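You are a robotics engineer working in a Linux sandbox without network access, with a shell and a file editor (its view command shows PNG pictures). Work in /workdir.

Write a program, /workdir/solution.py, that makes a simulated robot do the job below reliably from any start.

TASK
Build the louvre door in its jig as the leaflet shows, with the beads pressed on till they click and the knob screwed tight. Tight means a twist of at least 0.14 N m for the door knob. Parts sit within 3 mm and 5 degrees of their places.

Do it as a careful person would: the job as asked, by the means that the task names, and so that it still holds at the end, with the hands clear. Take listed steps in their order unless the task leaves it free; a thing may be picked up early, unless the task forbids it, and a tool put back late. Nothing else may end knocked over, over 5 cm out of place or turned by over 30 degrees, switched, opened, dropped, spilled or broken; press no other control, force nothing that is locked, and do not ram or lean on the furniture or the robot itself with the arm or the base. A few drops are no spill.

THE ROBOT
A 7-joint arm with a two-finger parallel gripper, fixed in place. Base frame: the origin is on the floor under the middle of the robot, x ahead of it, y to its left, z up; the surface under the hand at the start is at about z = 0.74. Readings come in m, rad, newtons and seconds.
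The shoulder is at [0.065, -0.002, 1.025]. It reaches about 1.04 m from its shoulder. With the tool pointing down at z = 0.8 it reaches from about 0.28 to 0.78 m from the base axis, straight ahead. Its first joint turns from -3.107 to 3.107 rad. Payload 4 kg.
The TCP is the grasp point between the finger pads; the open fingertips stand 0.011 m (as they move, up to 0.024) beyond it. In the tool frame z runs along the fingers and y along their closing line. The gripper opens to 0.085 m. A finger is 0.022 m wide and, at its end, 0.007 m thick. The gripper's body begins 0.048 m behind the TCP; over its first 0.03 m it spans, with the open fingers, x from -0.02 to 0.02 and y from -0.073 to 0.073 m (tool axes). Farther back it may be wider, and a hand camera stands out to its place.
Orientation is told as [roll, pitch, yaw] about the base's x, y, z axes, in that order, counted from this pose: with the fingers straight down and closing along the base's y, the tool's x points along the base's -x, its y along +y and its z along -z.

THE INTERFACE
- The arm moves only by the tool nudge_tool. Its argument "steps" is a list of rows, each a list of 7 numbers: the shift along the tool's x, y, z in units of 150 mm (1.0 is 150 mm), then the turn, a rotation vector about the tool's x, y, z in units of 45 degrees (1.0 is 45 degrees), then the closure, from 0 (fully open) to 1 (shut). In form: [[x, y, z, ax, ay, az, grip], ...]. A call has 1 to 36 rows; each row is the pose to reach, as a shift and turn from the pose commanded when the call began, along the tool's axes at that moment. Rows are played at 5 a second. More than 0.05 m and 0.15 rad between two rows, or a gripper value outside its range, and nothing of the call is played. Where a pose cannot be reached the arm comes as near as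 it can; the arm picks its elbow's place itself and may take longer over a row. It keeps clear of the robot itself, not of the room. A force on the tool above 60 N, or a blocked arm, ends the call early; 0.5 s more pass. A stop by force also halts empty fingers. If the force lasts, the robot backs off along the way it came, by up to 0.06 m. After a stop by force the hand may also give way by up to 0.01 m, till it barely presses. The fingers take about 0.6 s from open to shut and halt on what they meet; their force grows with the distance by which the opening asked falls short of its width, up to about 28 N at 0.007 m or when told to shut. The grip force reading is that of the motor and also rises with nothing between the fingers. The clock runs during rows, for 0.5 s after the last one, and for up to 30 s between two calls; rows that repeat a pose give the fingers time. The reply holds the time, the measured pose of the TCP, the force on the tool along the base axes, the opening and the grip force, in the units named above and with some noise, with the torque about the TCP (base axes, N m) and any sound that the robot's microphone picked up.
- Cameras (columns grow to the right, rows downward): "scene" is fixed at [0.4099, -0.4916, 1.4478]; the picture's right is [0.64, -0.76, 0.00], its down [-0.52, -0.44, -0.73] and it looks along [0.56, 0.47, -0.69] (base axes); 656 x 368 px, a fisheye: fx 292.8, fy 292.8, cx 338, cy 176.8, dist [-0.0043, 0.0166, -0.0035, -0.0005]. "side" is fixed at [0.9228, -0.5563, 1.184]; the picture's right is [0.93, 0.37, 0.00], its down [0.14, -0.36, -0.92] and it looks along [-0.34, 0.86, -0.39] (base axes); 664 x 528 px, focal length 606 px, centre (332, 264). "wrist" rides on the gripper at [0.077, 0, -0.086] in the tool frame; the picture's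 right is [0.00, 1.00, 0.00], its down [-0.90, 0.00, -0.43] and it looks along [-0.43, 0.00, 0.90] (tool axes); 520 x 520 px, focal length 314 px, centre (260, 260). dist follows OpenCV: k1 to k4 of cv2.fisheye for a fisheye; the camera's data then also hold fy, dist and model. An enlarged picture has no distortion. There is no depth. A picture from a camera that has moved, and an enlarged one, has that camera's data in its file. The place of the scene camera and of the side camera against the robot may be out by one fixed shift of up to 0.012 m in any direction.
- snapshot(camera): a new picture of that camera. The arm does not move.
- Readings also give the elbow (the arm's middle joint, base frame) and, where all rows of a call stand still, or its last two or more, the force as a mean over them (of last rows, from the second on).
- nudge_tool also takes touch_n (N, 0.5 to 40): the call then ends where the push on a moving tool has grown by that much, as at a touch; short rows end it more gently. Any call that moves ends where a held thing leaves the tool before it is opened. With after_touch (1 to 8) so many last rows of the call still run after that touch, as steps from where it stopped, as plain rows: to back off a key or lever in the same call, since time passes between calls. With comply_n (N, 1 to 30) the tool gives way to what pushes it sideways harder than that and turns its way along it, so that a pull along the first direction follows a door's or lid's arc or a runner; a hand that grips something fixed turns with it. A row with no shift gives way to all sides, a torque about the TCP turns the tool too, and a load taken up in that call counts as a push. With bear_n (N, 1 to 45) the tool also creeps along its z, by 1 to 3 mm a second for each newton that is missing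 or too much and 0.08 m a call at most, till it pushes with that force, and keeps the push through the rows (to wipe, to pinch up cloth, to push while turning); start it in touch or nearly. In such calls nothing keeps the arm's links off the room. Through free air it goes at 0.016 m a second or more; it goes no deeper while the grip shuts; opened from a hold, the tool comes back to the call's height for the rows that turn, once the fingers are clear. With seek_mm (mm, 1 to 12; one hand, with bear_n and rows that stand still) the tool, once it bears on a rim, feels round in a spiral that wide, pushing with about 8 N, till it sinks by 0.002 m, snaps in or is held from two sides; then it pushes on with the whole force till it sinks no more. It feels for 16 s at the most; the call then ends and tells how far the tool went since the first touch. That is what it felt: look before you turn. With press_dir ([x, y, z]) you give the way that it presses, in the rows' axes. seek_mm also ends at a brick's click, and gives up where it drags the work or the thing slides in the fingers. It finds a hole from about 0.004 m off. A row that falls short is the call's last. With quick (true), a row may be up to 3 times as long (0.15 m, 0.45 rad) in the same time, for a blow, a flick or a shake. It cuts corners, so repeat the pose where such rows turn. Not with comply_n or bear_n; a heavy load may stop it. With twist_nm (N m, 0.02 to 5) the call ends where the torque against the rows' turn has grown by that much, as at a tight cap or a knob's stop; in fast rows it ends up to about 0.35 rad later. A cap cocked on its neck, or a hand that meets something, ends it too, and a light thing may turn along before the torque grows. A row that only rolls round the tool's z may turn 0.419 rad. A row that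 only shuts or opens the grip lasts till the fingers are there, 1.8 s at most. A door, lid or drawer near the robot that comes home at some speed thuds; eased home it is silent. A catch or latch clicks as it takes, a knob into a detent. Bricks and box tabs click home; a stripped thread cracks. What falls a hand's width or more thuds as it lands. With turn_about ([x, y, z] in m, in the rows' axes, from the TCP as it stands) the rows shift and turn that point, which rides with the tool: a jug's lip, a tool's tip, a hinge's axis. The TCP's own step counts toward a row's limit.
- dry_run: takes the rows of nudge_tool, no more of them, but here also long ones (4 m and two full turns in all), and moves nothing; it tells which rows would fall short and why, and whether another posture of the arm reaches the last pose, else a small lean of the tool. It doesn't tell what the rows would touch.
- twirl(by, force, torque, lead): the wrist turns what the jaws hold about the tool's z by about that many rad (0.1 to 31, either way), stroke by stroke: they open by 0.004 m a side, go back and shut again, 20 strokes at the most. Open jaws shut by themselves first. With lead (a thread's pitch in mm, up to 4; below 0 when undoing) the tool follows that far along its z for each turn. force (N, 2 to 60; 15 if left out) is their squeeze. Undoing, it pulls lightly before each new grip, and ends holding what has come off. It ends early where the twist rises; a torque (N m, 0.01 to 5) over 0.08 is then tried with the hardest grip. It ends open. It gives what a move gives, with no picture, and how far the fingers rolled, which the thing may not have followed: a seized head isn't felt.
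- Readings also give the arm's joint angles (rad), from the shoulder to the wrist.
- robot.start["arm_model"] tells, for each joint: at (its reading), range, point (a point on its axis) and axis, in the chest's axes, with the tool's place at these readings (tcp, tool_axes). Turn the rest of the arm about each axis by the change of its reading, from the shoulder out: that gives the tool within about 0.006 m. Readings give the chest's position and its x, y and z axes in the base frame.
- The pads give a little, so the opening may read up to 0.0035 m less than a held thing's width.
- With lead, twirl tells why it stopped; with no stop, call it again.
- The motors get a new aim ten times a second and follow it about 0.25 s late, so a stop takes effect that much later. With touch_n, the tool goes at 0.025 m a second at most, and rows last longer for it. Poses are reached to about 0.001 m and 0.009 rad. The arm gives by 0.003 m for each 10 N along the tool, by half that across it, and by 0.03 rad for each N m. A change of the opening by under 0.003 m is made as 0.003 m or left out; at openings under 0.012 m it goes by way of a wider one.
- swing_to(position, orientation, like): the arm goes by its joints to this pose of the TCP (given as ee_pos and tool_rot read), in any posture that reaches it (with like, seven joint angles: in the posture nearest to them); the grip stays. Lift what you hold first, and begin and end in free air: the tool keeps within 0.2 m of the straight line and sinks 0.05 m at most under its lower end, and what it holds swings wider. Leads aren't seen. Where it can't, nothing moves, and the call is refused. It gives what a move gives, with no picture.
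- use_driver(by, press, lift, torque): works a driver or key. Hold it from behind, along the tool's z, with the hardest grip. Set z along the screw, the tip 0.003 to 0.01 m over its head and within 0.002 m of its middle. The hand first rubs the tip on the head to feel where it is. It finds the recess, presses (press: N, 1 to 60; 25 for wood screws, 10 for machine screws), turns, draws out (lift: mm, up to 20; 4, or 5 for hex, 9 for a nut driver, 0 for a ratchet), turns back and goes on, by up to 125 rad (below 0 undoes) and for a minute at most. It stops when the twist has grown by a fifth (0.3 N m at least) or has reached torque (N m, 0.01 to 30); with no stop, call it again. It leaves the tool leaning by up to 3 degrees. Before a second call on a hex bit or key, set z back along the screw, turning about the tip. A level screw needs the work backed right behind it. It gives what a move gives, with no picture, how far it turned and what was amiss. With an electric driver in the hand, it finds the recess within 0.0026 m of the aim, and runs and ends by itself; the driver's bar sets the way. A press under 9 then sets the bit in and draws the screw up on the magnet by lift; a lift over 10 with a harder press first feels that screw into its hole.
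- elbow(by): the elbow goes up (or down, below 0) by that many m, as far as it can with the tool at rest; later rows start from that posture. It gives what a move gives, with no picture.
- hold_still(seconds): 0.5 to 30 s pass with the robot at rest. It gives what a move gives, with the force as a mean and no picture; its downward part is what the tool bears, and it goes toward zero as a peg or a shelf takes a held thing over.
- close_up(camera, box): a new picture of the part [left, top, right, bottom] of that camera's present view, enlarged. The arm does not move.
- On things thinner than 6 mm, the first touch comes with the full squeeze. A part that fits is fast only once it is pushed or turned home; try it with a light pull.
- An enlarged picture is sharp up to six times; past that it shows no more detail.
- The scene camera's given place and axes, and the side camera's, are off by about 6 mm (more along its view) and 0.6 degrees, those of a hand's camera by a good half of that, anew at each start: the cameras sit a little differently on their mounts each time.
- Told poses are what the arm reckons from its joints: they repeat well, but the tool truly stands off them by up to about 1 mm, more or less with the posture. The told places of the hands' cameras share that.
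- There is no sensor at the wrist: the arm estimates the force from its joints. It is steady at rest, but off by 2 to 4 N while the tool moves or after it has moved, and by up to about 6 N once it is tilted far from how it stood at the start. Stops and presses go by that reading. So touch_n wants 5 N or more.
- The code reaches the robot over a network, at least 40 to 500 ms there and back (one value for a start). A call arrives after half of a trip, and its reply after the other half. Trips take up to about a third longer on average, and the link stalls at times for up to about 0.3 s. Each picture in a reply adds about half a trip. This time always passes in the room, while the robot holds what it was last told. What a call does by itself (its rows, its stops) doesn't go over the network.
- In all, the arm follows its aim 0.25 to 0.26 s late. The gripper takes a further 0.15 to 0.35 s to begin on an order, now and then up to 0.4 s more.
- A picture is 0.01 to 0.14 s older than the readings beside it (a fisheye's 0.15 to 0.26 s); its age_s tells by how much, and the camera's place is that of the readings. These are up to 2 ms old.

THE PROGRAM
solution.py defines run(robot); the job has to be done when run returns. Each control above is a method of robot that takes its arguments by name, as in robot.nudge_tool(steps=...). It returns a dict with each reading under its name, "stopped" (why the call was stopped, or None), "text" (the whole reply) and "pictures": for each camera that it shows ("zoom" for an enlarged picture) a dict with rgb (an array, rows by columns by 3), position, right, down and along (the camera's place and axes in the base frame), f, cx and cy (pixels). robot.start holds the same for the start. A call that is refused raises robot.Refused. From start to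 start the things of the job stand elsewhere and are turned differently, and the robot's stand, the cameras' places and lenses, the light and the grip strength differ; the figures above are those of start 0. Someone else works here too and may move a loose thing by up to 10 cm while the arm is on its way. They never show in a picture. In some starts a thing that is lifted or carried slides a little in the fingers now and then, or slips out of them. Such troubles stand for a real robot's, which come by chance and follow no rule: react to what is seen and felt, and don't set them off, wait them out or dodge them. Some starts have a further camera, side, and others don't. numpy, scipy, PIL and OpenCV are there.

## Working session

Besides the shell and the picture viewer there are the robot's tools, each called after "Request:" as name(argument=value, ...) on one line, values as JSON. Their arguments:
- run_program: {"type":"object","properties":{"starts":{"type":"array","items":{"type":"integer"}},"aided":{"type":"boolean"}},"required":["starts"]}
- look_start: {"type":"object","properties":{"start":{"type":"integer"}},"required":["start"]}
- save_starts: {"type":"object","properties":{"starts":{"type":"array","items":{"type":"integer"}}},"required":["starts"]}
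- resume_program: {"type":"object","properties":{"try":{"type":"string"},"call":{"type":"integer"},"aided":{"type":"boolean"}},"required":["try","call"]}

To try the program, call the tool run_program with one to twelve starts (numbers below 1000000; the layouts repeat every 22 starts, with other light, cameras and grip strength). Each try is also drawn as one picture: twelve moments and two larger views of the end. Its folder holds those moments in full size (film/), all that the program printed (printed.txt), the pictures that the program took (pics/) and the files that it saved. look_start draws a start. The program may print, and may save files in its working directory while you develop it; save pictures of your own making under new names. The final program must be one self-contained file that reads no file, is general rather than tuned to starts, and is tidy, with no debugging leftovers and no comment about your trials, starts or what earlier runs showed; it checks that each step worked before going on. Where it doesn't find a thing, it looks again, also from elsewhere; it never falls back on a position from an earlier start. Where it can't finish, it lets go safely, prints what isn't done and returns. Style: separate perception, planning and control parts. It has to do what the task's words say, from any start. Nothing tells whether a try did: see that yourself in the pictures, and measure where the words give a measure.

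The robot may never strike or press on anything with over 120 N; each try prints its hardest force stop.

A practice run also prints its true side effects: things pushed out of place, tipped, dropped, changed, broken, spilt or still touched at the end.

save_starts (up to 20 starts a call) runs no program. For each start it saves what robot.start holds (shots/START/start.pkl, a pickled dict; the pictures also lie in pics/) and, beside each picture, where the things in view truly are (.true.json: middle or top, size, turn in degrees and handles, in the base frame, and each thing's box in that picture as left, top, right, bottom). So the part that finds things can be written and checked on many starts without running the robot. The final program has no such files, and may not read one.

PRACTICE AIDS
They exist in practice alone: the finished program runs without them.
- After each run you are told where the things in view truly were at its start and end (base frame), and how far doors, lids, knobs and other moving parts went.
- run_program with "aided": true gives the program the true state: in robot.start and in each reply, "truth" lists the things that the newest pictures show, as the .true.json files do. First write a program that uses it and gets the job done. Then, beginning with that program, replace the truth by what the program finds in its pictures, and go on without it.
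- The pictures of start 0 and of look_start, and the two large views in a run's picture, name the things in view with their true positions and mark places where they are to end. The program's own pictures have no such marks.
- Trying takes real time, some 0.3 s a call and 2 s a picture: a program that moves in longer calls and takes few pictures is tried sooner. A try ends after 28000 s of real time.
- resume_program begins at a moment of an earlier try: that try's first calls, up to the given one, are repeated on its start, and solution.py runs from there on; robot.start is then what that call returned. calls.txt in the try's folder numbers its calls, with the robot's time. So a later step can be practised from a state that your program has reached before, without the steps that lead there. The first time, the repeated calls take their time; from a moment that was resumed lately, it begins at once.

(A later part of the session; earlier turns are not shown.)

```bash
cd /workdir && cat dev/src/50_lookout.py
```

```text
# ======================================================================================
# The job: looking
# ======================================================================================

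LYING = (6, 6, 0.03, 0.005, 0.005, 3)   # how far a first guess may be off, for a thing that lies flat
KIT = (((RACK,), 1), (STILES, 2), ((RAIL,), 2), ((BEAD,), 2), ((BLOCK,), 1), ((REST,), 1), ((KNOB,), 1))
LEAST_MERIT, SURE_MERIT = 1.0, 1.25     # of a find in a hunt


def close_range(shape):
    """The distance from which a thing fills the picture."""
    return 2.4 * max(shape.high[0], 80)


class Lookout:
    """Moves the camera about and keeps the world up to date."""

    def __init__(self, arm, world):
        self.arm, self.world = arm, world
        self.surveys = 0

    def look_from(self, pose):
        self.arm.travel(self.world, pose)
        return self.arm.look()

    def look_at(self, target, distance, yaw=None, **options):
        yaw = heading(target - SHOULDER) if yaw is None else yaw
        return self.look_from(self.world.viewpoint(target, distance, yaw, self.arm.gap, **options))

    def look_round(self, target, distance, count):
        """Pictures of one spot from four sides, which change with the count."""
        outward = heading(target - SHOULDER) + 20 * (count % 3 - 1)
        return [self.look_at(target, distance, outward + aside, slant=slant, tilt=tilt)
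                for aside, slant, tilt in ((90, 12, 10), (0, 14, 0), (0, 2, -26), (-90, 12, 10))]

    def survey(self):
        """Pictures of the whole table, from an inner and an outer ring about the robot; other ones each time."""
        first, views, azimuths = np.clip(polar(self.arm.aim)[0], -70, 70) + 13 * (self.surveys % 3), [], []
        self.surveys += 1
        for way in (np.arange(first, 125, 30), np.arange(first - 30, -125, -30)):
            for azimuth in way:
                views.append(self.look_from(from_polar([azimuth, 410, 1150, 0, -10, 0])))
                if shows_table(views[-1]):
                    azimuths.append(azimuth)
                elif azimuths:
                    break
        for azimuth in sorted(azimuths):
            views.append(self.look_from(from_polar([azimuth, 600, 1130, 0, -33, 0])))
        return views

    def find_the_kit(self):
        """Finds the table and what stands on it; returns the jig's pose."""
        world, views = self.world, self.survey()
        self.arm.optics.table_colour = table_colour(views)
        if self.arm.optics.table_colour is None:
            raise Setback('the table is not in view')
        world.table = table_outline(views)
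        world.things = [Thing(LEAFLET, pose) for pose in search(views, LEAFLET_PATTERN, 1, world.table)]
        found = search(views, JIG_PATTERN, 1, world.table, world.things)
        if not found:
            raise Setback('the jig is not in view')
        facing_away = found[0][:3, 1] @ (found[0][:3, 3] - SHOULDER) > 0
        jig = self.gauge(found[0] @ shift(z=BOARD) @ turn(z=0 if facing_away else 180))
        world.add(JIG, jig)
        world.add(FENCES, jig)
        if not self.take_stock(views):
            self.take_stock(self.survey())
        return jig

    def gauge(self, jig):
        """Calibrates the camera on the empty jig; returns the jig's exact pose."""
        yaw = heading(jig[:3, 1])
        views = [self.look_at(apply(jig, (x, y, 10)), distance, yaw + more, lean=lean, slant=slant)
                 for x, y, distance, more, lean, slant in ((0, 70, 330, 0, 22, 10), (-158, 100, 160, 90, 0, 10),
                                                           (0, 0, 330, 90, 0, 20), (0, 0, 400, 0, 0, 8),
                                                           (158, -100, 150, 0, 0, 10), (0, 0, 330, -90, 0, 20))]
        jig, error = calibrate(views, jig)
        if error > 0.6:
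            self.arm.optics.mount_error = np.eye(4)
            raise Setback('the jig cannot be made out')
        return jig

    def take_stock(self, views):
        """Adds what a survey shows of the things that are still missing; True if none is missing then."""
        world = self.world
        for (shape, *alike), count in KIT:
            for pose in self.matches(views, shape, count - len(world.all(shape, *alike)), world.things):
                holder = world.add(shape, pose)
                part, places = CONTENTS.get(shape, (None, ()))
                for place in places:
                    world.add(part, holder.pose @ place)
        world.clutter = cKDTree(clutter(views, world.table, world.things))
        return all(len(world.all(*shapes)) == count for shapes, count in KIT)

    def matches(self, views, shape, count, known, near=None):
        """Rough poses of things of this shape; a bead is taken to be as high as on its rest."""
        poses = search(views, PATTERNS[shape], count, self.world.table, known, near)
        return [pose @ shift(z=12 if shape is BEAD else 0) for pose in poses]

    def nearest_match(self, view, thing, unsure):
        """The rough pose at which a picture shows the thing, leaving out all but the `unsure` things."""
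        known = [other for other in self.world.things if other not in unsure]
        poses = self.matches([view], thing.shape, 2, known, thing.position)
        return min(poses, key=lambda pose: norm(pose[:3, 3] - thing.position), default=None)

    def locate(self, thing):
        """Corrects the pose of a loose part."""
        if thing.astray or not self.recognise(thing):
            thing.astray = True
            self.hunt(thing)

    def recognise(self, thing):
        """Looks for a thing that lies flat near its last place; corrects its pose and those of moved neighbours."""
        world = self.world
        for distance, aside in ((close_range(thing.shape), 0), (400, 0), (close_range(thing.shape), 60)):
            view = self.look_at(thing.position, distance, heading(thing.position - SHOULDER) + aside, slant=12)
            moved = [other for other in world.loose(*STILES, RAIL, BEAD, KNOB)
                     if other is not thing and not other.astray and has_gone(view, other)]
            pose = self.nearest_match(view, thing, [thing, *moved, *(world.loose(PEG) if thing.shape is BLOCK else ())])
            if pose is not None and self.make_out(view, thing, pose):
                while moved:
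                    pose = self.nearest_match(view, moved[-1], moved)
                    neighbour = moved.pop()
                    neighbour.pose = neighbour.pose if pose is None else pose
                return True
        return False

    def hunt(self, thing):
        """Finds a part that may lie anyhow: round its last place, or else on the whole table."""
        arm, world, shape = self.arm, self.world, thing.shape
        last = np.r_[thing.middle[:2], TABLE_Z + 25]

        def search_in(views, centre, radius):
            return Hunt(views, shape, world.others(thing), world.seats(thing), lambda points: (
                (inside(world.table, points) > 0) & (norm((points - centre)[..., :2]) < radius + shape.high[0])))

        arm.set_gap(arm.gap + 10)
        arm.line(shift(z=40) @ arm.aim, 10)
        arm.set_gap(0)
        finds, visited = [], []
        for radius in (230, np.inf):
            views = self.survey() if radius == np.inf else self.look_round(last, max(close_range(shape), 300), thing.tries)
            for rough in search_in(views, last, radius).likeliest()[:4]:
                middle = apply(rough, shape.middle)
                if all(norm(middle - place) > 25 for place in visited) and all(merit < SURE_MERIT for merit, _ in finds):
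                    visited.append(middle)
                    finds.append(search_in(self.look_round(middle, close_range(shape), thing.tries), middle, 40).find())
            merit, pose = max(finds, key=lambda find: find[0])
            if merit > LEAST_MERIT:
                thing.pose = pose
                return
        thing.pose = shift(*last[:2])
        raise Setback(f'the {shape.name} is not to be seen on the table')

    def make_out(self, view, thing, pose):
        """Gives the thing the exact pose near this rough one; False where the pictures do not bear it out."""
        views, freedom = [view], LYING
        if thing.shape is BEAD:
            outward = heading(pose[:3, 3] - SHOULDER)
            across = outward + wrap(heading(pose[:3, 0]) + 90 - outward, 180)
            views = [self.look_at(pose[:3, 3], 240, across, slant=slant, tilt=tilt) for slant, tilt in ((22, 0), (-4, -18))]
            freedom = (4, 4, 0.02, 0.05, 0.01, 2)
        if thing.shape is KNOB:
            views = [self.arm.close_up(view, pose[:3, 3], margin=50)]
        guesses = [guess for guess in ways_to_lie(thing.shape, pose) if guess.shape.name not in self.world.fitted]
        fit = best_fit(views, guesses, freedom, screens=self.world.all(LEAFLET))
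        if fit.support() < 0.55 or fit.shape in (*STILES, RAIL) and fit.support(NOTCH, SPOT) < 0.6:
            return False
        thing.shape, thing.pose = fit.shape, fit.pose
        return True

    def locate_pegs(self):
        """Takes a close look at the peg block, and sets the pegs in its holes."""
        block = self.world.all(BLOCK)[0]
        self.recognise(block)
        for peg, place in zip(self.world.all(PEG), CONTENTS[BLOCK][1]):
            peg.pose = block.pose @ place
```

```bash
cd /workdir && cat dev/src/00_head.py dev/src/30_planning.py dev/src/40_control.py
```

```text
"""Builds the louvre door in its jig: stiles, rails, pegs, slats, beads and knob.

Lengths are in millimetres, angles in degrees, forces in newtons and poses are 4 x 4 matrices.
Each part has its x along its length and its z up, and is gripped across its y.
The jig's x runs to the robot's right, its y away from the robot, and z = 0 is the top of its board.

Sections: geometry, the kit, perception, planning, control, the job.
"""
import collections
import functools
import itertools
import re

import cv2
import numpy as np
from scipy.ndimage import gaussian_filter1d
from scipy.optimize import least_squares
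from scipy.spatial import ConvexHull, cKDTree
from scipy.spatial.transform import Rotation

TABLE_Z = 740.0


class Setback(Exception):
    """A step has not worked out."""


class Dropped(Setback):
    """The part has left the hand, at about this position."""

    def __init__(self, name, position):
        super().__init__(f'the {name} has slipped out of the fingers')
        self.position = position


# ======================================================================================
# Geometry
# ======================================================================================

def frame(position=(0, 0, 0), axes=np.eye(3)):
    pose = np.eye(4)
    pose[:3, :3], pose[:3, 3] = axes, position
    return pose


def shift(x=0.0, y=0.0, z=0.0):
    return frame((x, y, z))


def turn(x=0.0, y=0.0, z=0.0):
    """The rotation with this rotation vector."""
    return frame(axes=Rotation.from_rotvec([x, y, z], degrees=True).as_matrix())


def offset(six):
    return shift(*six[:3]) @ turn(*six[3:])


def difference(start, end):
    """The six numbers for which start @ offset(six) is end."""
    step = inv(start) @ end
    return np.r_[step[:3, 3], Rotation.from_matrix(step[:3, :3]).as_rotvec(degrees=True)]


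def inv(pose):
    return frame(-pose[:3, :3].T @ pose[:3, 3], pose[:3, :3].T)


def apply(pose, points):
    return np.asarray(points, float) @ pose[:3, :3].T + pose[:3, 3]


def norm(vectors):
    return np.linalg.norm(vectors, axis=-1)


def heading(vector):
    return np.degrees(np.arctan2(vector[1], vector[0]))


def wrap(angle, period=360):
    return (angle + period / 2) % period - period / 2


def sin(angle):
    return np.sin(np.radians(angle))


def ramp(values, zero, one):
    return np.clip((values - zero) / (one - zero), 0, 1)


def grid(*axes):
    return np.array(list(itertools.product(*axes)), float)


def span(low, high, step):
    return np.linspace(low, high, int(np.ceil(abs(high - low) / step)) + 1)


def box(x, y, z):
    """Corners of a box; each argument is a (low, high) pair or a half size."""
    return grid(*[(-side, side) if np.isscalar(side) else side for side in (x, y, z)])


def lathe(*profile, centre=(0, 0)):
    """Corners of a round body about z with this profile of (radius, z) pairs."""
    angles = np.radians(np.arange(0, 360, 12))
    return np.array([(centre[0] + r * np.cos(a), centre[1] + r * np.sin(a), z) for r, z in profile for a in angles])


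class Shape:
    """A rigid body made of convex solids, with notch edges on its top and round spots on its top or underside."""

    def __init__(self, name, solids, spots=(), notches=(), extras=()):
        self.name = name
        self.solids = list(solids)      # these give the outline in a picture
        self.spots = list(spots)        # (centre, radius, +1 if bright or -1 if dark)
        self.notches = list(notches)    # (start, end, direction of the darker side)
        self.pieces = (*solids, *extras)
        self.planes = [np.unique(ConvexHull(piece).equations.round(5), axis=0) for piece in self.pieces]
        corners = np.vstack(self.pieces)
        self.low, self.high = corners.min(0), corners.max(0)
        self.middle = (np.vstack(solids).min(0) + np.vstack(solids).max(0)) / 2

    def distance(self, points):
        """A lower bound of each point's distance from the body; negative inside."""
        return np.min([(points @ p[:, :3].T + p[:, 3]).max(1) for p in self.planes], axis=0)

    def skin(self, step=15):
        """Points on the boxes round the body's solids."""
        points = []
        for solid in self.pieces:
            inside = grid(*[span(a, b, step) for a, b in zip(solid.min(0), solid.max(0))])
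            points.append(inside[((inside == solid.min(0)) | (inside == solid.max(0))).any(1)])
        return np.vstack(points)

    def surface(self):
        """Points on the body itself."""
        skin = self.skin(4)
        return np.vstack([skin[self.distance(skin) < 0.5], *self.pieces])


class Thing:
    """A shape at a pose in the base frame."""

    def __init__(self, shape, pose):
        self.shape, self.pose = shape, pose
        self.astray = False             # it may lie anyhow, not as it was laid out
        self.tries = 0                  # how often it has been chosen

    @property
    def position(self):
        return self.pose[:3, 3]

    @property
    def middle(self):
        return apply(self.pose, self.shape.middle)

    def aligned_with(self, pose, distance, angle):
        """Whether it lies near this pose, with its z along that pose's z one way or the other."""
        return norm(self.middle - apply(pose, self.shape.middle)) < distance and norm(np.cross(self.pose[:3, 2], pose[:3, 2])) < sin(angle)


def clearance(points, things, floor=TABLE_Z):
    """How far these points keep from the things and from the height of the floor under them (50 at the most)."""
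    least = min(50.0, points[:, 2].min() - floor)
    for thing in things:
        local, reach = apply(inv(thing.pose), points), max(least, 0)
        local = local[((local > thing.shape.low - reach) & (local < thing.shape.high + reach)).all(1)]
        if len(local):
            least = min(least, thing.shape.distance(local).min())
    return least


def inside(corners, points):
    """How far each point lies inside the polygon with these corners, seen from above."""
    sides = ConvexHull(corners).equations
    return -(points[..., :2] @ sides[:, :2].T + sides[:, 2]).max(-1)
# ======================================================================================
# Planning
# ======================================================================================

SHOULDER = np.array([60.0, 0.0, 1025.0])
UPPER_ARM, FOREARM, HAND = 420.8, 314.3, 309.5
DOWNWARD = turn(x=180)                  # the tool pointing down, its camera towards +x


def polar(pose):
    """A pose as azimuth, radius and height about the shoulder, the tool's lean (two numbers) and its twist."""
    away = pose[:3, 3] - SHOULDER
    axes = turn(z=-heading(away)) @ frame(axes=pose[:3, :3])
    hinge = np.cross((0, 0, -1), axes[:3, 2])
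    lean = hinge / max(norm(hinge), 1e-9) * np.degrees(np.arctan2(norm(hinge), -axes[2, 2]))
    return np.array([heading(away), norm(away[:2]), pose[2, 3], *lean[:2], heading((turn(*-lean) @ axes)[:2, 0])])


def from_polar(values):
    azimuth, radius, height, lean_x, lean_y, twist = values
    return (shift(*SHOULDER[:2]) @ turn(z=azimuth) @ shift(radius, 0, height)
            @ turn(lean_x, lean_y) @ turn(z=twist) @ DOWNWARD)


def reachable(pose, slack=6.0):
    """Whether the arm gets there with its elbow up and no joint at its end."""
    wrist = pose[:3, 3] - HAND * pose[:3, 2] - SHOULDER
    distance = norm(wrist)
    if not 270 < distance < UPPER_ARM + FOREARM - slack or norm(wrist[:2]) < 215:
        return False
    bend = np.arccos((FOREARM ** 2 + distance ** 2 - UPPER_ARM ** 2) / (2 * FOREARM * distance))
    forearm = turn(z=heading(wrist)) @ turn(y=np.degrees(bend - np.arcsin(wrist[2] / distance)))
    return forearm[:3, 0] @ pose[:3, 2] > np.cos(np.radians(114 - slack / 3)) and abs(polar(pose)[5]) < 150


def steps_between(start, end, length, angle):
    step = difference(start, end)
    return max(norm(step[:3]) / length, norm(step[3:]) / angle)


def straight(start, end, length, angle=5.0):
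    """Poses along the straight way, without its start."""
    count = max(1, int(np.ceil(steps_between(start, end, length, angle))))
    return [start @ offset(difference(start, end) * k / count) for k in range(1, count + 1)]


def sweep(stations, length=42.0, angle=6.5):
    """Poses along the way through these polar stations, starting and ending gently."""
    fine = [a + (b - a) * t for a, b in zip(stations, stations[1:]) for t in np.arange(10) / 10] + [stations[-1]]
    poses = [from_polar(values) for values in fine]
    way = np.cumsum([0] + [steps_between(a, b, length, angle) + 1e-6 for a, b in zip(poses, poses[1:])])
    count = int(np.ceil(way[-1])) + 2
    pace = np.minimum(np.minimum(np.arange(1, count + 1), np.arange(count, 0, -1)) / 3 + 1 / 6, 1)
    marks = np.cumsum(pace) / pace.sum() * way[-1]
    return [from_polar([np.interp(mark, way, column) for column in np.array(fine).T]) for mark in marks]


class World:
    """What is known to stand on the table."""

    def __init__(self):
        self.things = []
        self.fitted = {}                # those that are in the door, by their places
        self.table = None               # the corners of its top
        self.clutter = None             # a search tree of the places on it where something unknown stands

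    def all(self, *shapes):
        return [thing for thing in self.things if thing.shape in shapes]

    def loose(self, *shapes):
        return [thing for thing in self.all(*shapes) if thing not in self.fitted.values()]

    def add(self, shape, pose):
        self.things.append(Thing(shape, pose))
        return self.things[-1]

    def others(self, thing):
        return [other for other in self.things if other is not thing]

    def seats(self, thing):
        """The poses in slots and holes that are free for this part."""
        poses = [holder.pose @ place for shape, part, places in SEATS if part is thing.shape
                 for holder in self.all(shape) for place in places]
        return [pose for pose in poses
                if not any(other.aligned_with(pose, 15, 20) for other in self.others(thing) if other.shape is thing.shape)]

    def bare(self, points):
        """How far these points keep from the table's edge and from the clutter, seen from above."""
        margin = inside(self.table, points).min()
        return min(margin, self.clutter.query(points[:, :2])[0].min()) if margin > 0 else margin

    def clearance(self, points, ignore=(), floor=TABLE_Z):
        return clearance(points, [thing for thing in self.things if thing not in ignore], floor)

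    def route(self, start, twist, goal, body, laden):
        """The lowest clear way for these points of the tool frame; `twist` is the last joint's angle.

        A laden hand keeps away from the table's edge if it can.
        """
        first, last = polar(start), polar(goal)
        first[5] = twist + wrap(first[5] - twist)
        room = [self.clearance(apply(pose, body)) for pose in (start, goal)]
        if room[1] < 1:
            raise Setback('the place to go to is taken')
        ways = [[first, last]]
        for lean, rise, radius in itertools.product((1, 0.5, 0), (0, 25, 60, 120, 200, 300), (1000, 620, 520, 420, 330)):
            top = max(first[2], last[2]) + rise
            turning = [np.r_[end[0], min(end[1], radius), top, lean * end[3:5], end[5]] for end in (first, last)]
            ways.append([first, *turning, last])
        for detours in np.random.default_rng(0).uniform(-1, 1, (200, 2, 6)) * (12, 160, 80, 0, 0, 20) + (0, -90, 80, 0, 0, 0):
            ways.append([first, *([first, last] + detours), last])
        inset = min(120, *inside(self.table, np.array([start[:3, 3], goal[:3, 3]]))) - 10 if laden else None
        for (margin, wary), stations in itertools.product(((14, laden), (6, laden), (2, False)), ways):
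            needed, poses = min(margin, min(room) - 1.5), sweep(stations, 20, 4)
            if wary and inside(self.table, np.array(poses)[:, :3, 3]).min() < inset:
                continue
            if all((abs(first[5]) > 145 or reachable(pose, 1)) and self.clearance(apply(pose, body)) >= needed for pose in poses):
                return sweep(stations)
        raise Setback('no clear way')

    def viewpoint(self, target, distance, yaw, gap, lean=0.0, slant=10.0, tilt=0.0):
        """A clear tool pose from which the camera sees the target, `slant` degrees off the tool's axis."""
        azimuth = heading(target - SHOULDER)
        for more, farther, aside in itertools.product((0, 8, 16, 24, 32, 42, 52), (0, 50), (0, 180, 90, -90)):
            axes = turn(z=azimuth) @ turn(y=-lean - more) @ turn(z=yaw + aside - azimuth) @ turn(y=tilt) @ DOWNWARD
            ray = (distance + farther) * np.array([-np.sin(np.radians(slant)), 0, np.cos(np.radians(slant))])
            pose = shift(*target) @ axes @ shift(*-(ray + CAMERA_MOUNT[:3, 3]))
            if reachable(pose, 12) and self.clearance(apply(pose, hand_points(gap))) > 18:
                return pose
        raise Setback('no place to look from')
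# ======================================================================================
# Control
# ======================================================================================

class Arm:
    """Moves the tool to poses in the base frame, as the hand camera tells that frame."""

    def __init__(self, robot):
        self.robot, self.reply = robot, robot.start
        self.optics = Optics()
        self.bias = np.zeros(3)                 # what the camera's account adds to the tool's position
        self.accounts = []                      # for each picture, the tool's pose as read and as the camera tells it
        self.aim = self.pose                    # the pose last commanded
        self.closure = 1 - min(self.gap / FULL_GAP, 1)
        self.held = None                        # the part in the hand, with its pose in the tool frame
        self.heard = ''                         # the sounds since this was last cleared

    @property
    def pose(self):
        axes = Rotation.from_euler('xyz', self.reply['tool_rot']).as_matrix() @ np.diag([-1, 1, -1])
        return frame(1000 * np.asarray(self.reply['ee_pos']) + self.bias, axes)

    @property
    def gap(self):
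        return 1000 * self.reply['finger_gap']

    @property
    def force(self):
        return np.asarray(self.reply.get('mean force', self.reply['force']), float)

    @property
    def twist(self):
        return np.degrees(self.reply['joint angles'][6])

    def call(self, control, **arguments):
        try:
            reply = getattr(self.robot, control)(**arguments)
        except self.robot.Refused as refusal:
            raise Setback(f'the robot has refused: {refusal}') from refusal
        self.heard += str(reply.get('heard', ''))
        if 'ee_pos' in reply:
            self.reply = reply
        if self.held and (self.gap < 2.5 or 'left the tool' in str(reply.get('stopped'))):
            lost, self.held, self.aim = self.held, None, self.pose
            raise Dropped(lost.shape.name, apply(self.pose, lost.position))
        return reply

    def rows(self, poses):
        return [[*map(float, difference(self.aim, pose) / (150, 150, 150, 45, 45, 45)), float(self.closure)]
                for pose in poses]

    def play(self, poses, rest=1, **options):
        """Goes through the poses; False where the robot has stopped before the last of them."""
        poses = list(poses) + [poses[-1]] * rest
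        while poses:
            count = 1
            while count < min(36, len(poses)) and norm(difference(self.aim, poses[count])[3:]) < 130:
                count += 1
            self.call('nudge_tool', steps=self.rows(poses[:count]), **options)
            if self.reply['stopped'] or 'out of reach' in self.reply['text']:
                self.aim = self.stopping_place([self.aim] + poses[:count])
                return False
            self.aim, poses = poses[count - 1], poses[count:]
        return True

    def stopping_place(self, poses):
        """The pose that stays commanded after a call through these poses has been cut short."""
        row = re.search(r'row (\d+)', self.reply['stopped'] or '')
        if not row or "row's line" not in self.reply['stopped']:
            return self.pose
        end = min(int(row[1]), len(poses) - 1)
        while end > 1 and steps_between(poses[end - 1], poses[end], 0.1, 0.1) < 1:
            end -= 1
        step, gone = difference(poses[end - 1], poses[end]), difference(poses[end - 1], self.pose)
        return poses[end - 1] @ offset(step * (gone[:3] @ step[:3]) / max(step[:3] @ step[:3], 0.01))

    def line(self, goal, step=20.0, rest=1, **options):
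        return self.play(straight(self.aim, goal, step), rest, **options)

    def touch(self, *goals, force=7.0, step=3.0):
        """Goes slowly through these poses; True where it has met something on the way."""
        legs = zip((self.aim, *goals), goals)
        return not self.play([pose for a, b in legs for pose in straight(a, b, step, 1.5)], touch_n=force)

    def bear(self, force, towards=None, **options):
        """Pushes straight down with this force, on the spot or on the way towards a pose; begins in touch."""
        poses = [self.aim] * 12 if towards is None else [self.aim] * 3 + straight(self.aim, towards, 4)
        self.play(poses, bear_n=force, press_dir=[float(-v) for v in self.aim[2, :3]], **options)
        self.aim = self.pose

    def twirl(self, angle):
        """Turns a thing on a thread of a millimetre's pitch, up to a twist safely over the 0.14 N m that count as tight."""
        reply = self.call('twirl', by=angle, force=25, torque=0.2, lead=float(np.sign(angle)))
        self.aim = self.pose
        return reply

    def travel(self, world, goal):
        """Goes to a pose by a clear way."""
        body = hand_points(self.gap)
        if self.held:
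            body = np.vstack([body, apply(self.held.pose, self.held.shape.skin())])
        if not self.play(world.route(self.aim, self.twist, goal, body, bool(self.held)), rest=2):
            raise Setback('the arm was stopped on its way')
        self.arrive(goal)

    def arrive(self, goal):
        """In free air, makes good what the tool's pose differs from the one thought to be commanded."""
        for _ in range(3):
            if steps_between(self.aim, self.pose, 1.1, 0.6) < 1:
                self.aim = self.aim @ offset(difference(self.aim, self.pose) / 4)
                return
            self.aim = self.pose
            if norm(self.force) > 15 or not self.line(goal, 5, rest=2):
                break
        if steps_between(self.aim, self.pose, 3, 1.5) > 1 or steps_between(self.aim, goal, 1, 1) > 1:
            raise Setback('the arm has not got there')

    def withdraw(self, goal):
        """Goes straight out of a contact, to a pose in free air."""
        self.line(goal, 12, rest=2)
        self.arrive(goal)

    def set_gap(self, gap):
        self.closure = float(np.clip(1 - gap / FULL_GAP, 0, 1))
        self.play([self.aim], rest=3)

    def look(self):
        view = View(self.call('snapshot', camera='wrist')['pictures']['wrist'], self.gap, self.optics)
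        self.accounts.append((shift(*-self.bias) @ self.pose, view.told @ inv(CAMERA_MOUNT)))
        bias, displacement = reconcile(self.accounts)
        self.aim, self.bias = shift(*bias - self.bias) @ self.aim, bias
        self.optics.mount = shift(*displacement) @ CAMERA_MOUNT
        return view

    def close_up(self, view, points, margin=12.0):
        """An enlarged picture of these points; `view` is a whole picture from the present pose."""
        points = np.atleast_2d(points)
        pixels, size = view.project(points), view.rgb.shape[0]
        half = np.clip(np.ptp(pixels, axis=0).max() / 2 + margin * view.scale(points).max(), size / 12, size / 2)
        middle = np.clip((pixels.min(0) + pixels.max(0)) / 2, half, size - half)
        corner, side = np.floor(middle - half).astype(int), int(2 * half)
        reply = self.call('close_up', camera='wrist', box=[int(v) for v in (*corner, *(corner + side))])
        return View(reply['pictures']['zoom'], self.gap, self.optics)
```

```bash
cd /workdir && cat dev/src/32_grips.py dev/src/52_handler.py
```

```text
# ---- grips ---------------------------------------------------------------------------

class Hold:
    """How a kind of part is taken. The best values come first in each list."""

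    def __init__(self, places, lows, plays, lift, yaws=(0, 180), pitches=(0, 10, 20), sink=0):
        self.places = places            # along the part
        self.lows = lows                # height of the fingertips over its underside
        self.plays = plays              # by how much the fingers open wider than the part
        self.sink = sink                # how much deeper they then go, unless they touch down
        self.lift, self.yaws, self.pitches = lift, yaws, pitches

    def grips(self, stance, rough):
        """(cost, arguments of Grip), the cheapest first. Rough grips only serve to move a part to a better spot."""
        def either(*sizes):
            return sorted({sign * size for size in sizes for sign in (1, -1)})

        leans, best = itertools.product(either(*self.pitches), [0], [0]), self.pitches[0]
        if rough:
            leans = itertools.product(either(*range(0, 71, 10)), either(0, 8, 16, 24), either(0, 12, 24))
        options = itertools.product(self.places, self.lows, self.plays, self.yaws, leans)
        lean = wrap(heading(stance.attitude[1:3, 1]), 90) / 2
        return sorted((abs(place) / 30 + self.lows.index(low) + 0.5 * self.plays.index(play) + abs(abs(pitch) - best) / 12
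                       + abs(roll - lean) / 5 + abs(skew) / 8, (place, low, play, yaw, pitch, roll, skew))
                      for place, low, play, yaw, (pitch, roll, skew) in options
                      if low + stance.width * sin(abs(roll)) < 0.8 * stance.height)


ALL_ROUND = tuple(range(0, 360, 45))
HOLDS = {**dict.fromkeys(STILES, Hold((0, -20, 20, -40, 40, -65, 65), (14, 6, 23), (20, 12, 5, 30), 45)),
         RAIL: Hold((0, -25, 25, -50, 50, -70, 70), (14, 6, 23), (20, 10, 5, 32), 45),
         PEG: Hold((0,), (30,), (14, 8), 35, ALL_ROUND),
         SLAT: Hold((0, -15, 15, -30, 30), (21,), (9, 7, 4), 40),
         BEAD: Hold((-28, 28, -50, 50, -75, 75, -100, 100), (1.5, 3), (16, 9, 28, 5), 30),
         KNOB: Hold((0,), (10,), (20, 10, 5), 30, ALL_ROUND, [0])}
# The same for a part that lies on its side or upside down.
FALLEN_HOLDS = {**dict.fromkeys((*STILES, RAIL), Hold((0, -25, 25, -50, 50), (23, 30), (14, 8, 4), 45)),
                PEG: Hold((0, 5, -5, 12, -12), (0.7, 1.8), (14, 8, 4), 35, pitches=[40], sink=3),
                SLAT: Hold((0, -20, 20, -40, 40, -58, 58), (0.7, 1.8), (14, 8, 4), 40, sink=4),
                BEAD: Hold((-28, 28, -50, 50, -75, 75), (16, 1.5), (16, 9), 30),
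                KNOB: Hold((0,), (3, 7), (20, 10, 5), 30, pitches=[40])}
BACK_OFF = 50.0                         # how far from a grip the hand stops for a last look
LEAST_ROOM = 0.6                        # between the fingers and anything else
LEAD = 45.0                             # from how far a part is brought to its goal, at the most


class Stance:
    """A part taken as standing on one of its sides, with a frame under its middle: z upward, y across the fingers."""

    def __init__(self, shape, pose, turning, shaky=False):
        self.shape, self.pose, self.shaky = shape, pose, shaky
        corners = apply(inv(turning), np.vstack(shape.pieces if shaky else shape.solids))
        low, high = corners.min(0), corners.max(0)
        self.attitude = shift(*-(low + high)[:2] / 2, -low[2]) @ inv(turning)       # the part's pose in that frame
        self.width, self.height = (high - low)[1:]
        self.upright = self.attitude[2, 2] > 0.4
        self.hold = (HOLDS if self.upright else FALLEN_HOLDS)[shape]


def stances(thing):
    """The ways to regard a part for a grip, the most level one first. A bead that rests on its pins is shaky."""
    shape, pose = thing.shape, thing.pose
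    if shape is BEAD and pose[2, 2] > 0.5 and (pose[2, 2] < 0.97 or pose[2, 3] < TABLE_Z + 9.5):
        return [Stance(shape, pose, turn(x=-heading(pose[2, [2, 1]])), shaky=True)]
    poses, turnings = [pose], [turn(x=angle) for angle in (0, 90, 180, 270)]
    if shape in (PEG, KNOB):
        turnings = [turn(), turn(y=90), turn(y=180) if shape is KNOB else turn(y=90) @ turn(z=90)]
    if shape in (PEG, SLAT):
        poses = [twin for twin in (pose, pose @ shift(z=shape.high[2]) @ turn(x=180)) if twin[2, 2] > -0.5]
    if shape is KNOB and pose[2, 2] < -0.9:
        poses = [pose @ turn(z=yaw) for yaw in ALL_ROUND[:4]]
    sides = sorted(itertools.product(poses, turnings), key=lambda side: -np.dot(*side)[2, 2].round(2))
    return [Stance(shape, *side) for side in sides if np.dot(*side)[2, 2] > 0.55]


class Grip:
    """A way to take a part: the tool's pose in the part's frame, and the opening to come in with."""

    def __init__(self, stance, place, low, play, yaw, pitch, roll, skew):
        self.stance, self.play, self.opening = stance, play, stance.width + play
        axes = turn(x=roll) @ turn(z=yaw + skew) @ turn(y=pitch) @ DOWNWARD
        middle = low + stance.width / 2 * abs(axes[2, 1]) + 11 * abs(axes[2, 0])
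        tool = shift(place, 0, middle) @ axes @ shift(z=-fingertip(stance.width))
        self.pose = inv(stance.attitude) @ tool
        self.grasp = inv(tool) @ shift(place) @ turn(z=skew) @ shift(-place) @ stance.attitude      # the part in the shut hand
        self.lift = apply(inv(tool), (0, 0, stance.hold.lift)) - inv(tool)[:3, 3]                   # in the tool frame

    def room(self, world, thing):
        """How clear of everything the hand keeps on its way into this grip; 0 where it cannot get there."""
        tool, hand, room = self.stance.pose @ self.pose, hand_points(self.opening), 50.0
        for points in (hand_points(self.stance.width), *(hand - (0, 0, back) for back in (0, 12, 25, BACK_OFF))):
            room = min(room, world.clearance(apply(tool, points), [thing]))
            if room < LEAST_ROOM:
                return 0
        within_reach = reachable(tool) and reachable(tool @ shift(*self.lift), 2) and reachable(tool @ shift(z=-BACK_OFF))
        return within_reach * min(room, thing.shape.distance(apply(self.pose, hand)).min())

    def serves(self, world, thing, goal, rough):
        """Whether the hand can bring the part to this pose."""
        there = goal @ inv(self.grasp)
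        before = [shift(z=25) @ there, there @ shift(z=-BACK_OFF)] if rough else [goal @ shift(z=LEAD) @ inv(self.grasp)]
        hand = hand_points(self.opening if rough else self.stance.width)
        return all(map(reachable, [there, *before])) and world.clearance(apply(there, hand), [thing]) >= 0


def cheapest(options):
    """These (cost, pose) pairs in order."""
    return sorted(options, key=lambda option: option[0])


def choose_grip(world, thing, goals=None):
    """The best (grip, goal) for a part; goals(stance) lists (cost, pose). Without goals, it is to go to a better spot."""
    rough, best = goals is None, (np.inf, None, None)
    for stance in [stance for stance in stances(thing) if rough or not stance.shaky]:
        options = cheapest(spots(world, thing, stance) if rough else goals(stance))
        for cost, arguments in stance.hold.grips(stance, rough):
            if not options or cost + options[0][0] + 2.5 * rough > best[0]:
                break
            grip = Grip(stance, *arguments)
            room = grip.room(world, thing)
            if room < LEAST_ROOM:
                continue
            cost += 3 * ramp(room, 5, 1) + (polar(stance.pose @ grip.pose)[5] / 110) ** 2
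            for extra, goal in options:
                total = cost + extra + (polar(goal @ inv(grip.grasp))[5] / 110) ** 2
                if total < best[0] and grip.serves(world, thing, goal, rough):
                    best = (total, grip, goal)
    return best[1:]


def spots(world, thing, stance):
    """(cost, pose) for setting a part down where it is easier to take, and as near to upright as the hand can turn it."""
    shape, attitudes = thing.shape, [stance.attitude]
    if shape in (*STILES, RAIL, BEAD) and not stance.upright:
        attitudes = [turn(x=-np.copysign(55, stance.attitude[2, 1])) @ stance.attitude]     # so tipped, it falls that way
    if shape in (PEG, KNOB) and not stance.upright:
        attitudes.insert(0, turn(y=90 if stance.attitude[2, 2] < -0.5 else 0))
    if shape is BEAD:
        places = [(abs(y) / 24, rest.pose @ shift(0, y, 12.2)) for rest in world.all(REST) for y in (0, 24, -24)]
    else:
        places = [(abs(radius - 620) / 60 + abs(twist) / 45, shift(*SHOULDER[:2], TABLE_Z) @ turn(z=azimuth) @ shift(radius) @ turn(z=twist))
                  for azimuth, radius, twist in grid(range(-80, 101, 6), range(460, 701, 60), range(-90, 91, 30))]
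    options = []
    for rank, attitude in enumerate(attitudes):
        attitude = shift(z=-apply(attitude, np.vstack(shape.pieces))[:, 2].min()) @ attitude
        body, clear = apply(attitude, shape.skin()), []
        for cost, place in places:
            outline = apply(place, body)
            if shape is BEAD:
                room = 4 + world.clearance(outline, [thing, *world.all(REST)], floor=0)
            else:
                room = min(world.clearance(outline, [thing], floor=0), world.bare(outline))
            if room > 12:
                clear.append((cost + 5.5 * ramp(room, 45, 12) + 8 * rank, place))
        options += [(cost, place @ turn(z=yaw) @ attitude) for cost, place in cheapest(clear)[:20] for yaw in (0, 180)]
    return options


def choose_drag(world, thing):
    """Poses of the shut hand, from and to, that drag a part which cannot be gripped to where the fingers get at it."""
    body, stance = apply(thing.pose, thing.shape.surface()), stances(thing)[0]
    base = shift(*thing.middle[:2], body[:, 2].min()) @ turn(z=heading(np.dot(stance.pose, inv(stance.attitude))[:3, 0]))
    beside = np.outer((-1, 1), stance.width / 2 + np.array([3, 20])).ravel()
    fingers = [apply(base, grid((place - 11, place + 11), beside, (2, 12, 25, 40))) for place in stance.hold.places]
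    allowed, shifts = min(world.clearance(body, [thing], floor=0), 0) - 2, []
    for direction in np.arange(0, 360, 1.5):
        for distance in range(10, 200, 10):
            way = shift(*distance * np.dot(base, turn(z=direction))[:3, 0])
            if world.clearance(apply(way, body), [thing], floor=0) < allowed - distance / 60:     # walls guide it a little
                break
            if distance % 20 == 0 and inside(world.table, apply(way, thing.middle)) > 45:
                room = max(world.clearance(apply(way, points), [thing], floor=0) for points in fingers)
                shifts.append((distance / 20 - min(room, 30), way))
    hands = []
    for along, across, twist in grid((0, 20, -20, 45, -45, 62, -62), (0, 2, -2, 5, -5), (0, 90, 180, 270)):
        local = apply(inv(base @ shift(along, across)), body)
        under = local[(abs(local[:, :2]) < 7).all(1), 2]
        hands += [base @ shift(along, across, under.max()) @ turn(z=twist) @ DOWNWARD @ shift(z=-fingertip(0))] if len(under) else []
    loose = [other for other in world.loose(*STILES, RAIL, BEAD, KNOB) if other is not thing]

    def clear(pose):
        points = apply(pose, hand_points(0))
        return reachable(pose) and world.clearance(points, [thing], floor=0) > 1.5 and clearance(points, loose, floor=0) > 6

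    for (_, way), hand in itertools.product(cheapest(shifts), filter(clear, hands)):
        if all(map(clear, straight(hand, way @ hand, 8)[::-1])):
            return hand, way @ hand
    raise Setback(f'no way to take the {thing.shape.name}')
# ======================================================================================
# The job: taking, carrying and leaving parts
# ======================================================================================

IN_HAND = (3, 0.3, 2, 0.4, 3, 0.3)      # how far a part may sit off its planned place in the hand
GAUGED = (3, 0.3, 0.05, 0.1, 0.01, 0.3)  # the same once its height and pitch have been felt
UNTILTED = (3, 1, 2, 0.01, 0.01, 0.01)  # the same for a part whose tilt does not show


class Handler:
    """Takes parts up, brings them somewhere and lets go of them."""

    def __init__(self, arm, world, lookout):
        self.arm, self.world, self.lookout = arm, world, lookout
        self.taken = None               # the part last taken, at the pose where it lay
        self.grip = None                # how it was taken

    @property
    def part_pose(self):
        return self.arm.pose @ self.arm.held.pose

    def tool_for(self, part_pose):
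        return part_pose @ inv(self.arm.held.pose)

    def fetch(self, thing, goals):
        """Takes a part so that it can be set at one of its goals, and returns that one; moves it first if need be."""
        for _ in range(5):
            grip, goal = choose_grip(self.world, thing, goals)
            if grip:
                self.take(thing, grip)
                return goal
            grip, spot = choose_grip(self.world, thing)
            if grip:
                self.take(thing, grip)
                self.leave(spot)
                thing.astray = thing.shape not in PATTERNS or spot[2, 2] < 0.7
            elif thing.tries > 1:
                self.drag(thing)
            else:
                break
            self.lookout.locate(thing)
        raise Setback(f'no way to take the {thing.shape.name}')

    def drag(self, thing):
        """Draws a part out of a tight place with the shut fingertips on its top, until they catch or slide off."""
        arm, (start, end) = self.arm, choose_drag(self.world, thing)
        arm.set_gap(0)
        arm.travel(self.world, shift(z=25) @ start)
        thing.astray = True
        if arm.touch(shift(z=-12) @ start, force=6):
            top = arm.aim
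            for pose in straight(top, end @ inv(start) @ top, 25):
                arm.bear(9, shift(z=arm.aim[2, 3] - top[2, 3]) @ pose)
                if norm(arm.force[:2]) > 16 or arm.pose[2, 3] < top[2, 3] - 4:
                    break
            thing.pose = shift(*(arm.aim - start)[:2, 3]) @ thing.pose
        arm.withdraw(shift(z=40) @ arm.aim)

    def last_look(self, thing):
        """Checks from just over a part that it still lies as it did, and corrects its pose."""
        views, freedom, base = [self.arm.look()], (3, 3, 0.2, 0.05, 0.05, 1.5), inv(self.grip.stance.attitude)
        if thing.shape in (PEG, KNOB):
            views.append(self.arm.close_up(views[0], apply(thing.pose, np.vstack(thing.shape.solids))))
        if thing.shape in (PEG, KNOB) and self.grip.stance.upright:
            freedom = (1, 1, 0.05, 1.5, 1.5, 0.001) if thing.shape is PEG else (2, 2, 0.05, 0.05, 0.05, 0.001)
        if thing.shape is PEG or thing.astray:
            for view in views:
                view.depth, _ = render(view, self.world.others(thing))
        thing.astray |= thing.shape not in PATTERNS      # should the grip fail, only a hunt can find it again
        guesses = [thing.pose @ base @ shift(x, y) @ inv(base) for x, y in ((0, 0), *ring(4, 4))]
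        fit = first_good_fit(views, thing.shape, guesses, freedom, screens=self.world.all(LEAFLET), pivot=base)
        if fit.support() < 0.6:
            raise Setback(f'the {thing.shape.name} is no longer where it was')
        thing.pose = fit.pose

    def take(self, thing, grip):
        arm, shape, self.grip = self.arm, thing.shape, grip
        thing.pose = grip.stance.pose
        arm.set_gap(grip.opening)
        arm.travel(self.world, thing.pose @ grip.pose @ shift(z=-BACK_OFF))
        self.last_look(thing)
        tool = thing.pose @ grip.pose
        arm.touch(tool @ shift(z=20 - BACK_OFF), tool, shift(z=-grip.stance.hold.sink) @ tool, force=9, step=5)
        if difference(tool, arm.pose)[2] < -2.5:
            arm.withdraw(tool @ shift(z=-BACK_OFF))
            raise Setback(f'something is in the way at the {shape.name}')
        arm.set_gap(0)
        if not -3 < arm.gap - grip.stance.width < 6:
            arm.set_gap(grip.opening)
            arm.withdraw(tool @ shift(z=-BACK_OFF))
            raise Setback(f'the fingers have missed the {shape.name}')
        self.world.things.remove(thing)
        self.taken, arm.held = thing, Thing(shape, inv(tool) @ shift(z=tool[2, 3] - arm.pose[2, 3]) @ tool @ grip.grasp)
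        arm.line(arm.aim @ shift(*grip.lift), 8)

    def lose(self, position):
        """Notes that the part has fallen from this position."""
        self.taken.pose, self.taken.astray = shift(*position[:2], TABLE_Z) @ turn(z=heading(self.arm.aim[:3, 1]) + 90), True
        self.world.things.append(self.taken)

    def hover(self, part_pose, *marks, freedom=IN_HAND):
        """Brings the part to a pose and checks its place in the hand; returns pictures, with close-ups of the marks."""
        arm = self.arm
        arm.travel(self.world, self.tool_for(part_pose))
        views = [arm.look()]
        views += [arm.close_up(views[0], points) for points in marks]
        base = inv(self.grip.stance.attitude)
        pivot = base @ shift(*inv(arm.held.pose @ base)[:3, 3] - (0, 0, 12))
        slips = grid((0, 5, 10) if freedom[2] > 1 else [0], (0, -5, 5, -10, 10) if freedom[4] > 1 else [0])
        guesses = [views[0].hand @ arm.held.pose @ pivot @ shift(z=-down) @ turn(y=pitch) @ inv(pivot) for down, pitch in slips]
        best = first_good_fit(views, arm.held.shape, guesses, freedom, pivot=pivot)
        if best.support() < 0.5:
            raise Setback(f'the {arm.held.shape.name} does not sit as it should in the fingers')
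        arm.held.pose = inv(views[0].hand) @ best.pose
        return views

    def stand_on(self, place):
        """Stands the part on a level surface for a moment, which levels it in the fingers and tells its height there."""
        arm, attitude = self.arm, self.grip.stance.attitude
        arm.travel(self.world, self.tool_for(shift(z=18) @ place @ attitude))
        touched = arm.touch(self.tool_for(shift(z=-12) @ place @ attitude), force=8)
        step = difference(place, self.part_pose @ inv(attitude))
        if touched:
            arm.held.pose = inv(arm.pose) @ place @ offset(step * (1, 1, 0, 1, 0, 1)) @ attitude
        arm.line(shift(z=15) @ arm.aim)
        if not touched:
            raise Setback(f'the {arm.held.shape.name} does not sit as it should in the fingers')

    def hand_over(self):
        """Counts the part among the things on the table again, as astray until it has been checked."""
        thing = self.taken
        thing.pose, thing.astray, self.arm.held = self.part_pose, True, None
        self.world.things.append(thing)
        return thing

    def let_go(self, play=12, rise=BACK_OFF):
        """Opens the hand and draws it back."""
        arm, thing = self.arm, self.hand_over()
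        arm.set_gap(arm.gap + play)
        arm.withdraw(arm.aim @ shift(z=-rise))
        return thing

    def leave(self, spot):
        """Sets the part down."""
        arm, astray = self.arm, self.taken.astray
        arm.travel(self.world, self.tool_for(shift(z=25) @ spot))
        arm.touch(self.tool_for(shift(z=-35) @ spot), force=6)
        self.let_go(self.grip.play).astray = astray

    def upright_at(self, point, gap):
        """The tool pointing down, turned as it is now, with its fingertips at this point."""
        return shift(*point) @ turn(z=heading(self.arm.aim[:3, 1]) + 90) @ DOWNWARD @ shift(z=-fingertip(gap))

    def press(self, point, force, over=25):
        """Presses on a point with the shut fingertips, coming from `over` it; returns how far above it they end."""
        arm, tool = self.arm, self.upright_at(point, 0)
        arm.set_gap(0)
        arm.travel(self.world, shift(z=over) @ tool)
        if arm.touch(shift(z=-12) @ tool) and force:
            arm.bear(force)
        height = arm.pose[2, 3] - tool[2, 3]
        arm.withdraw(shift(z=over) @ tool)
        return height
```

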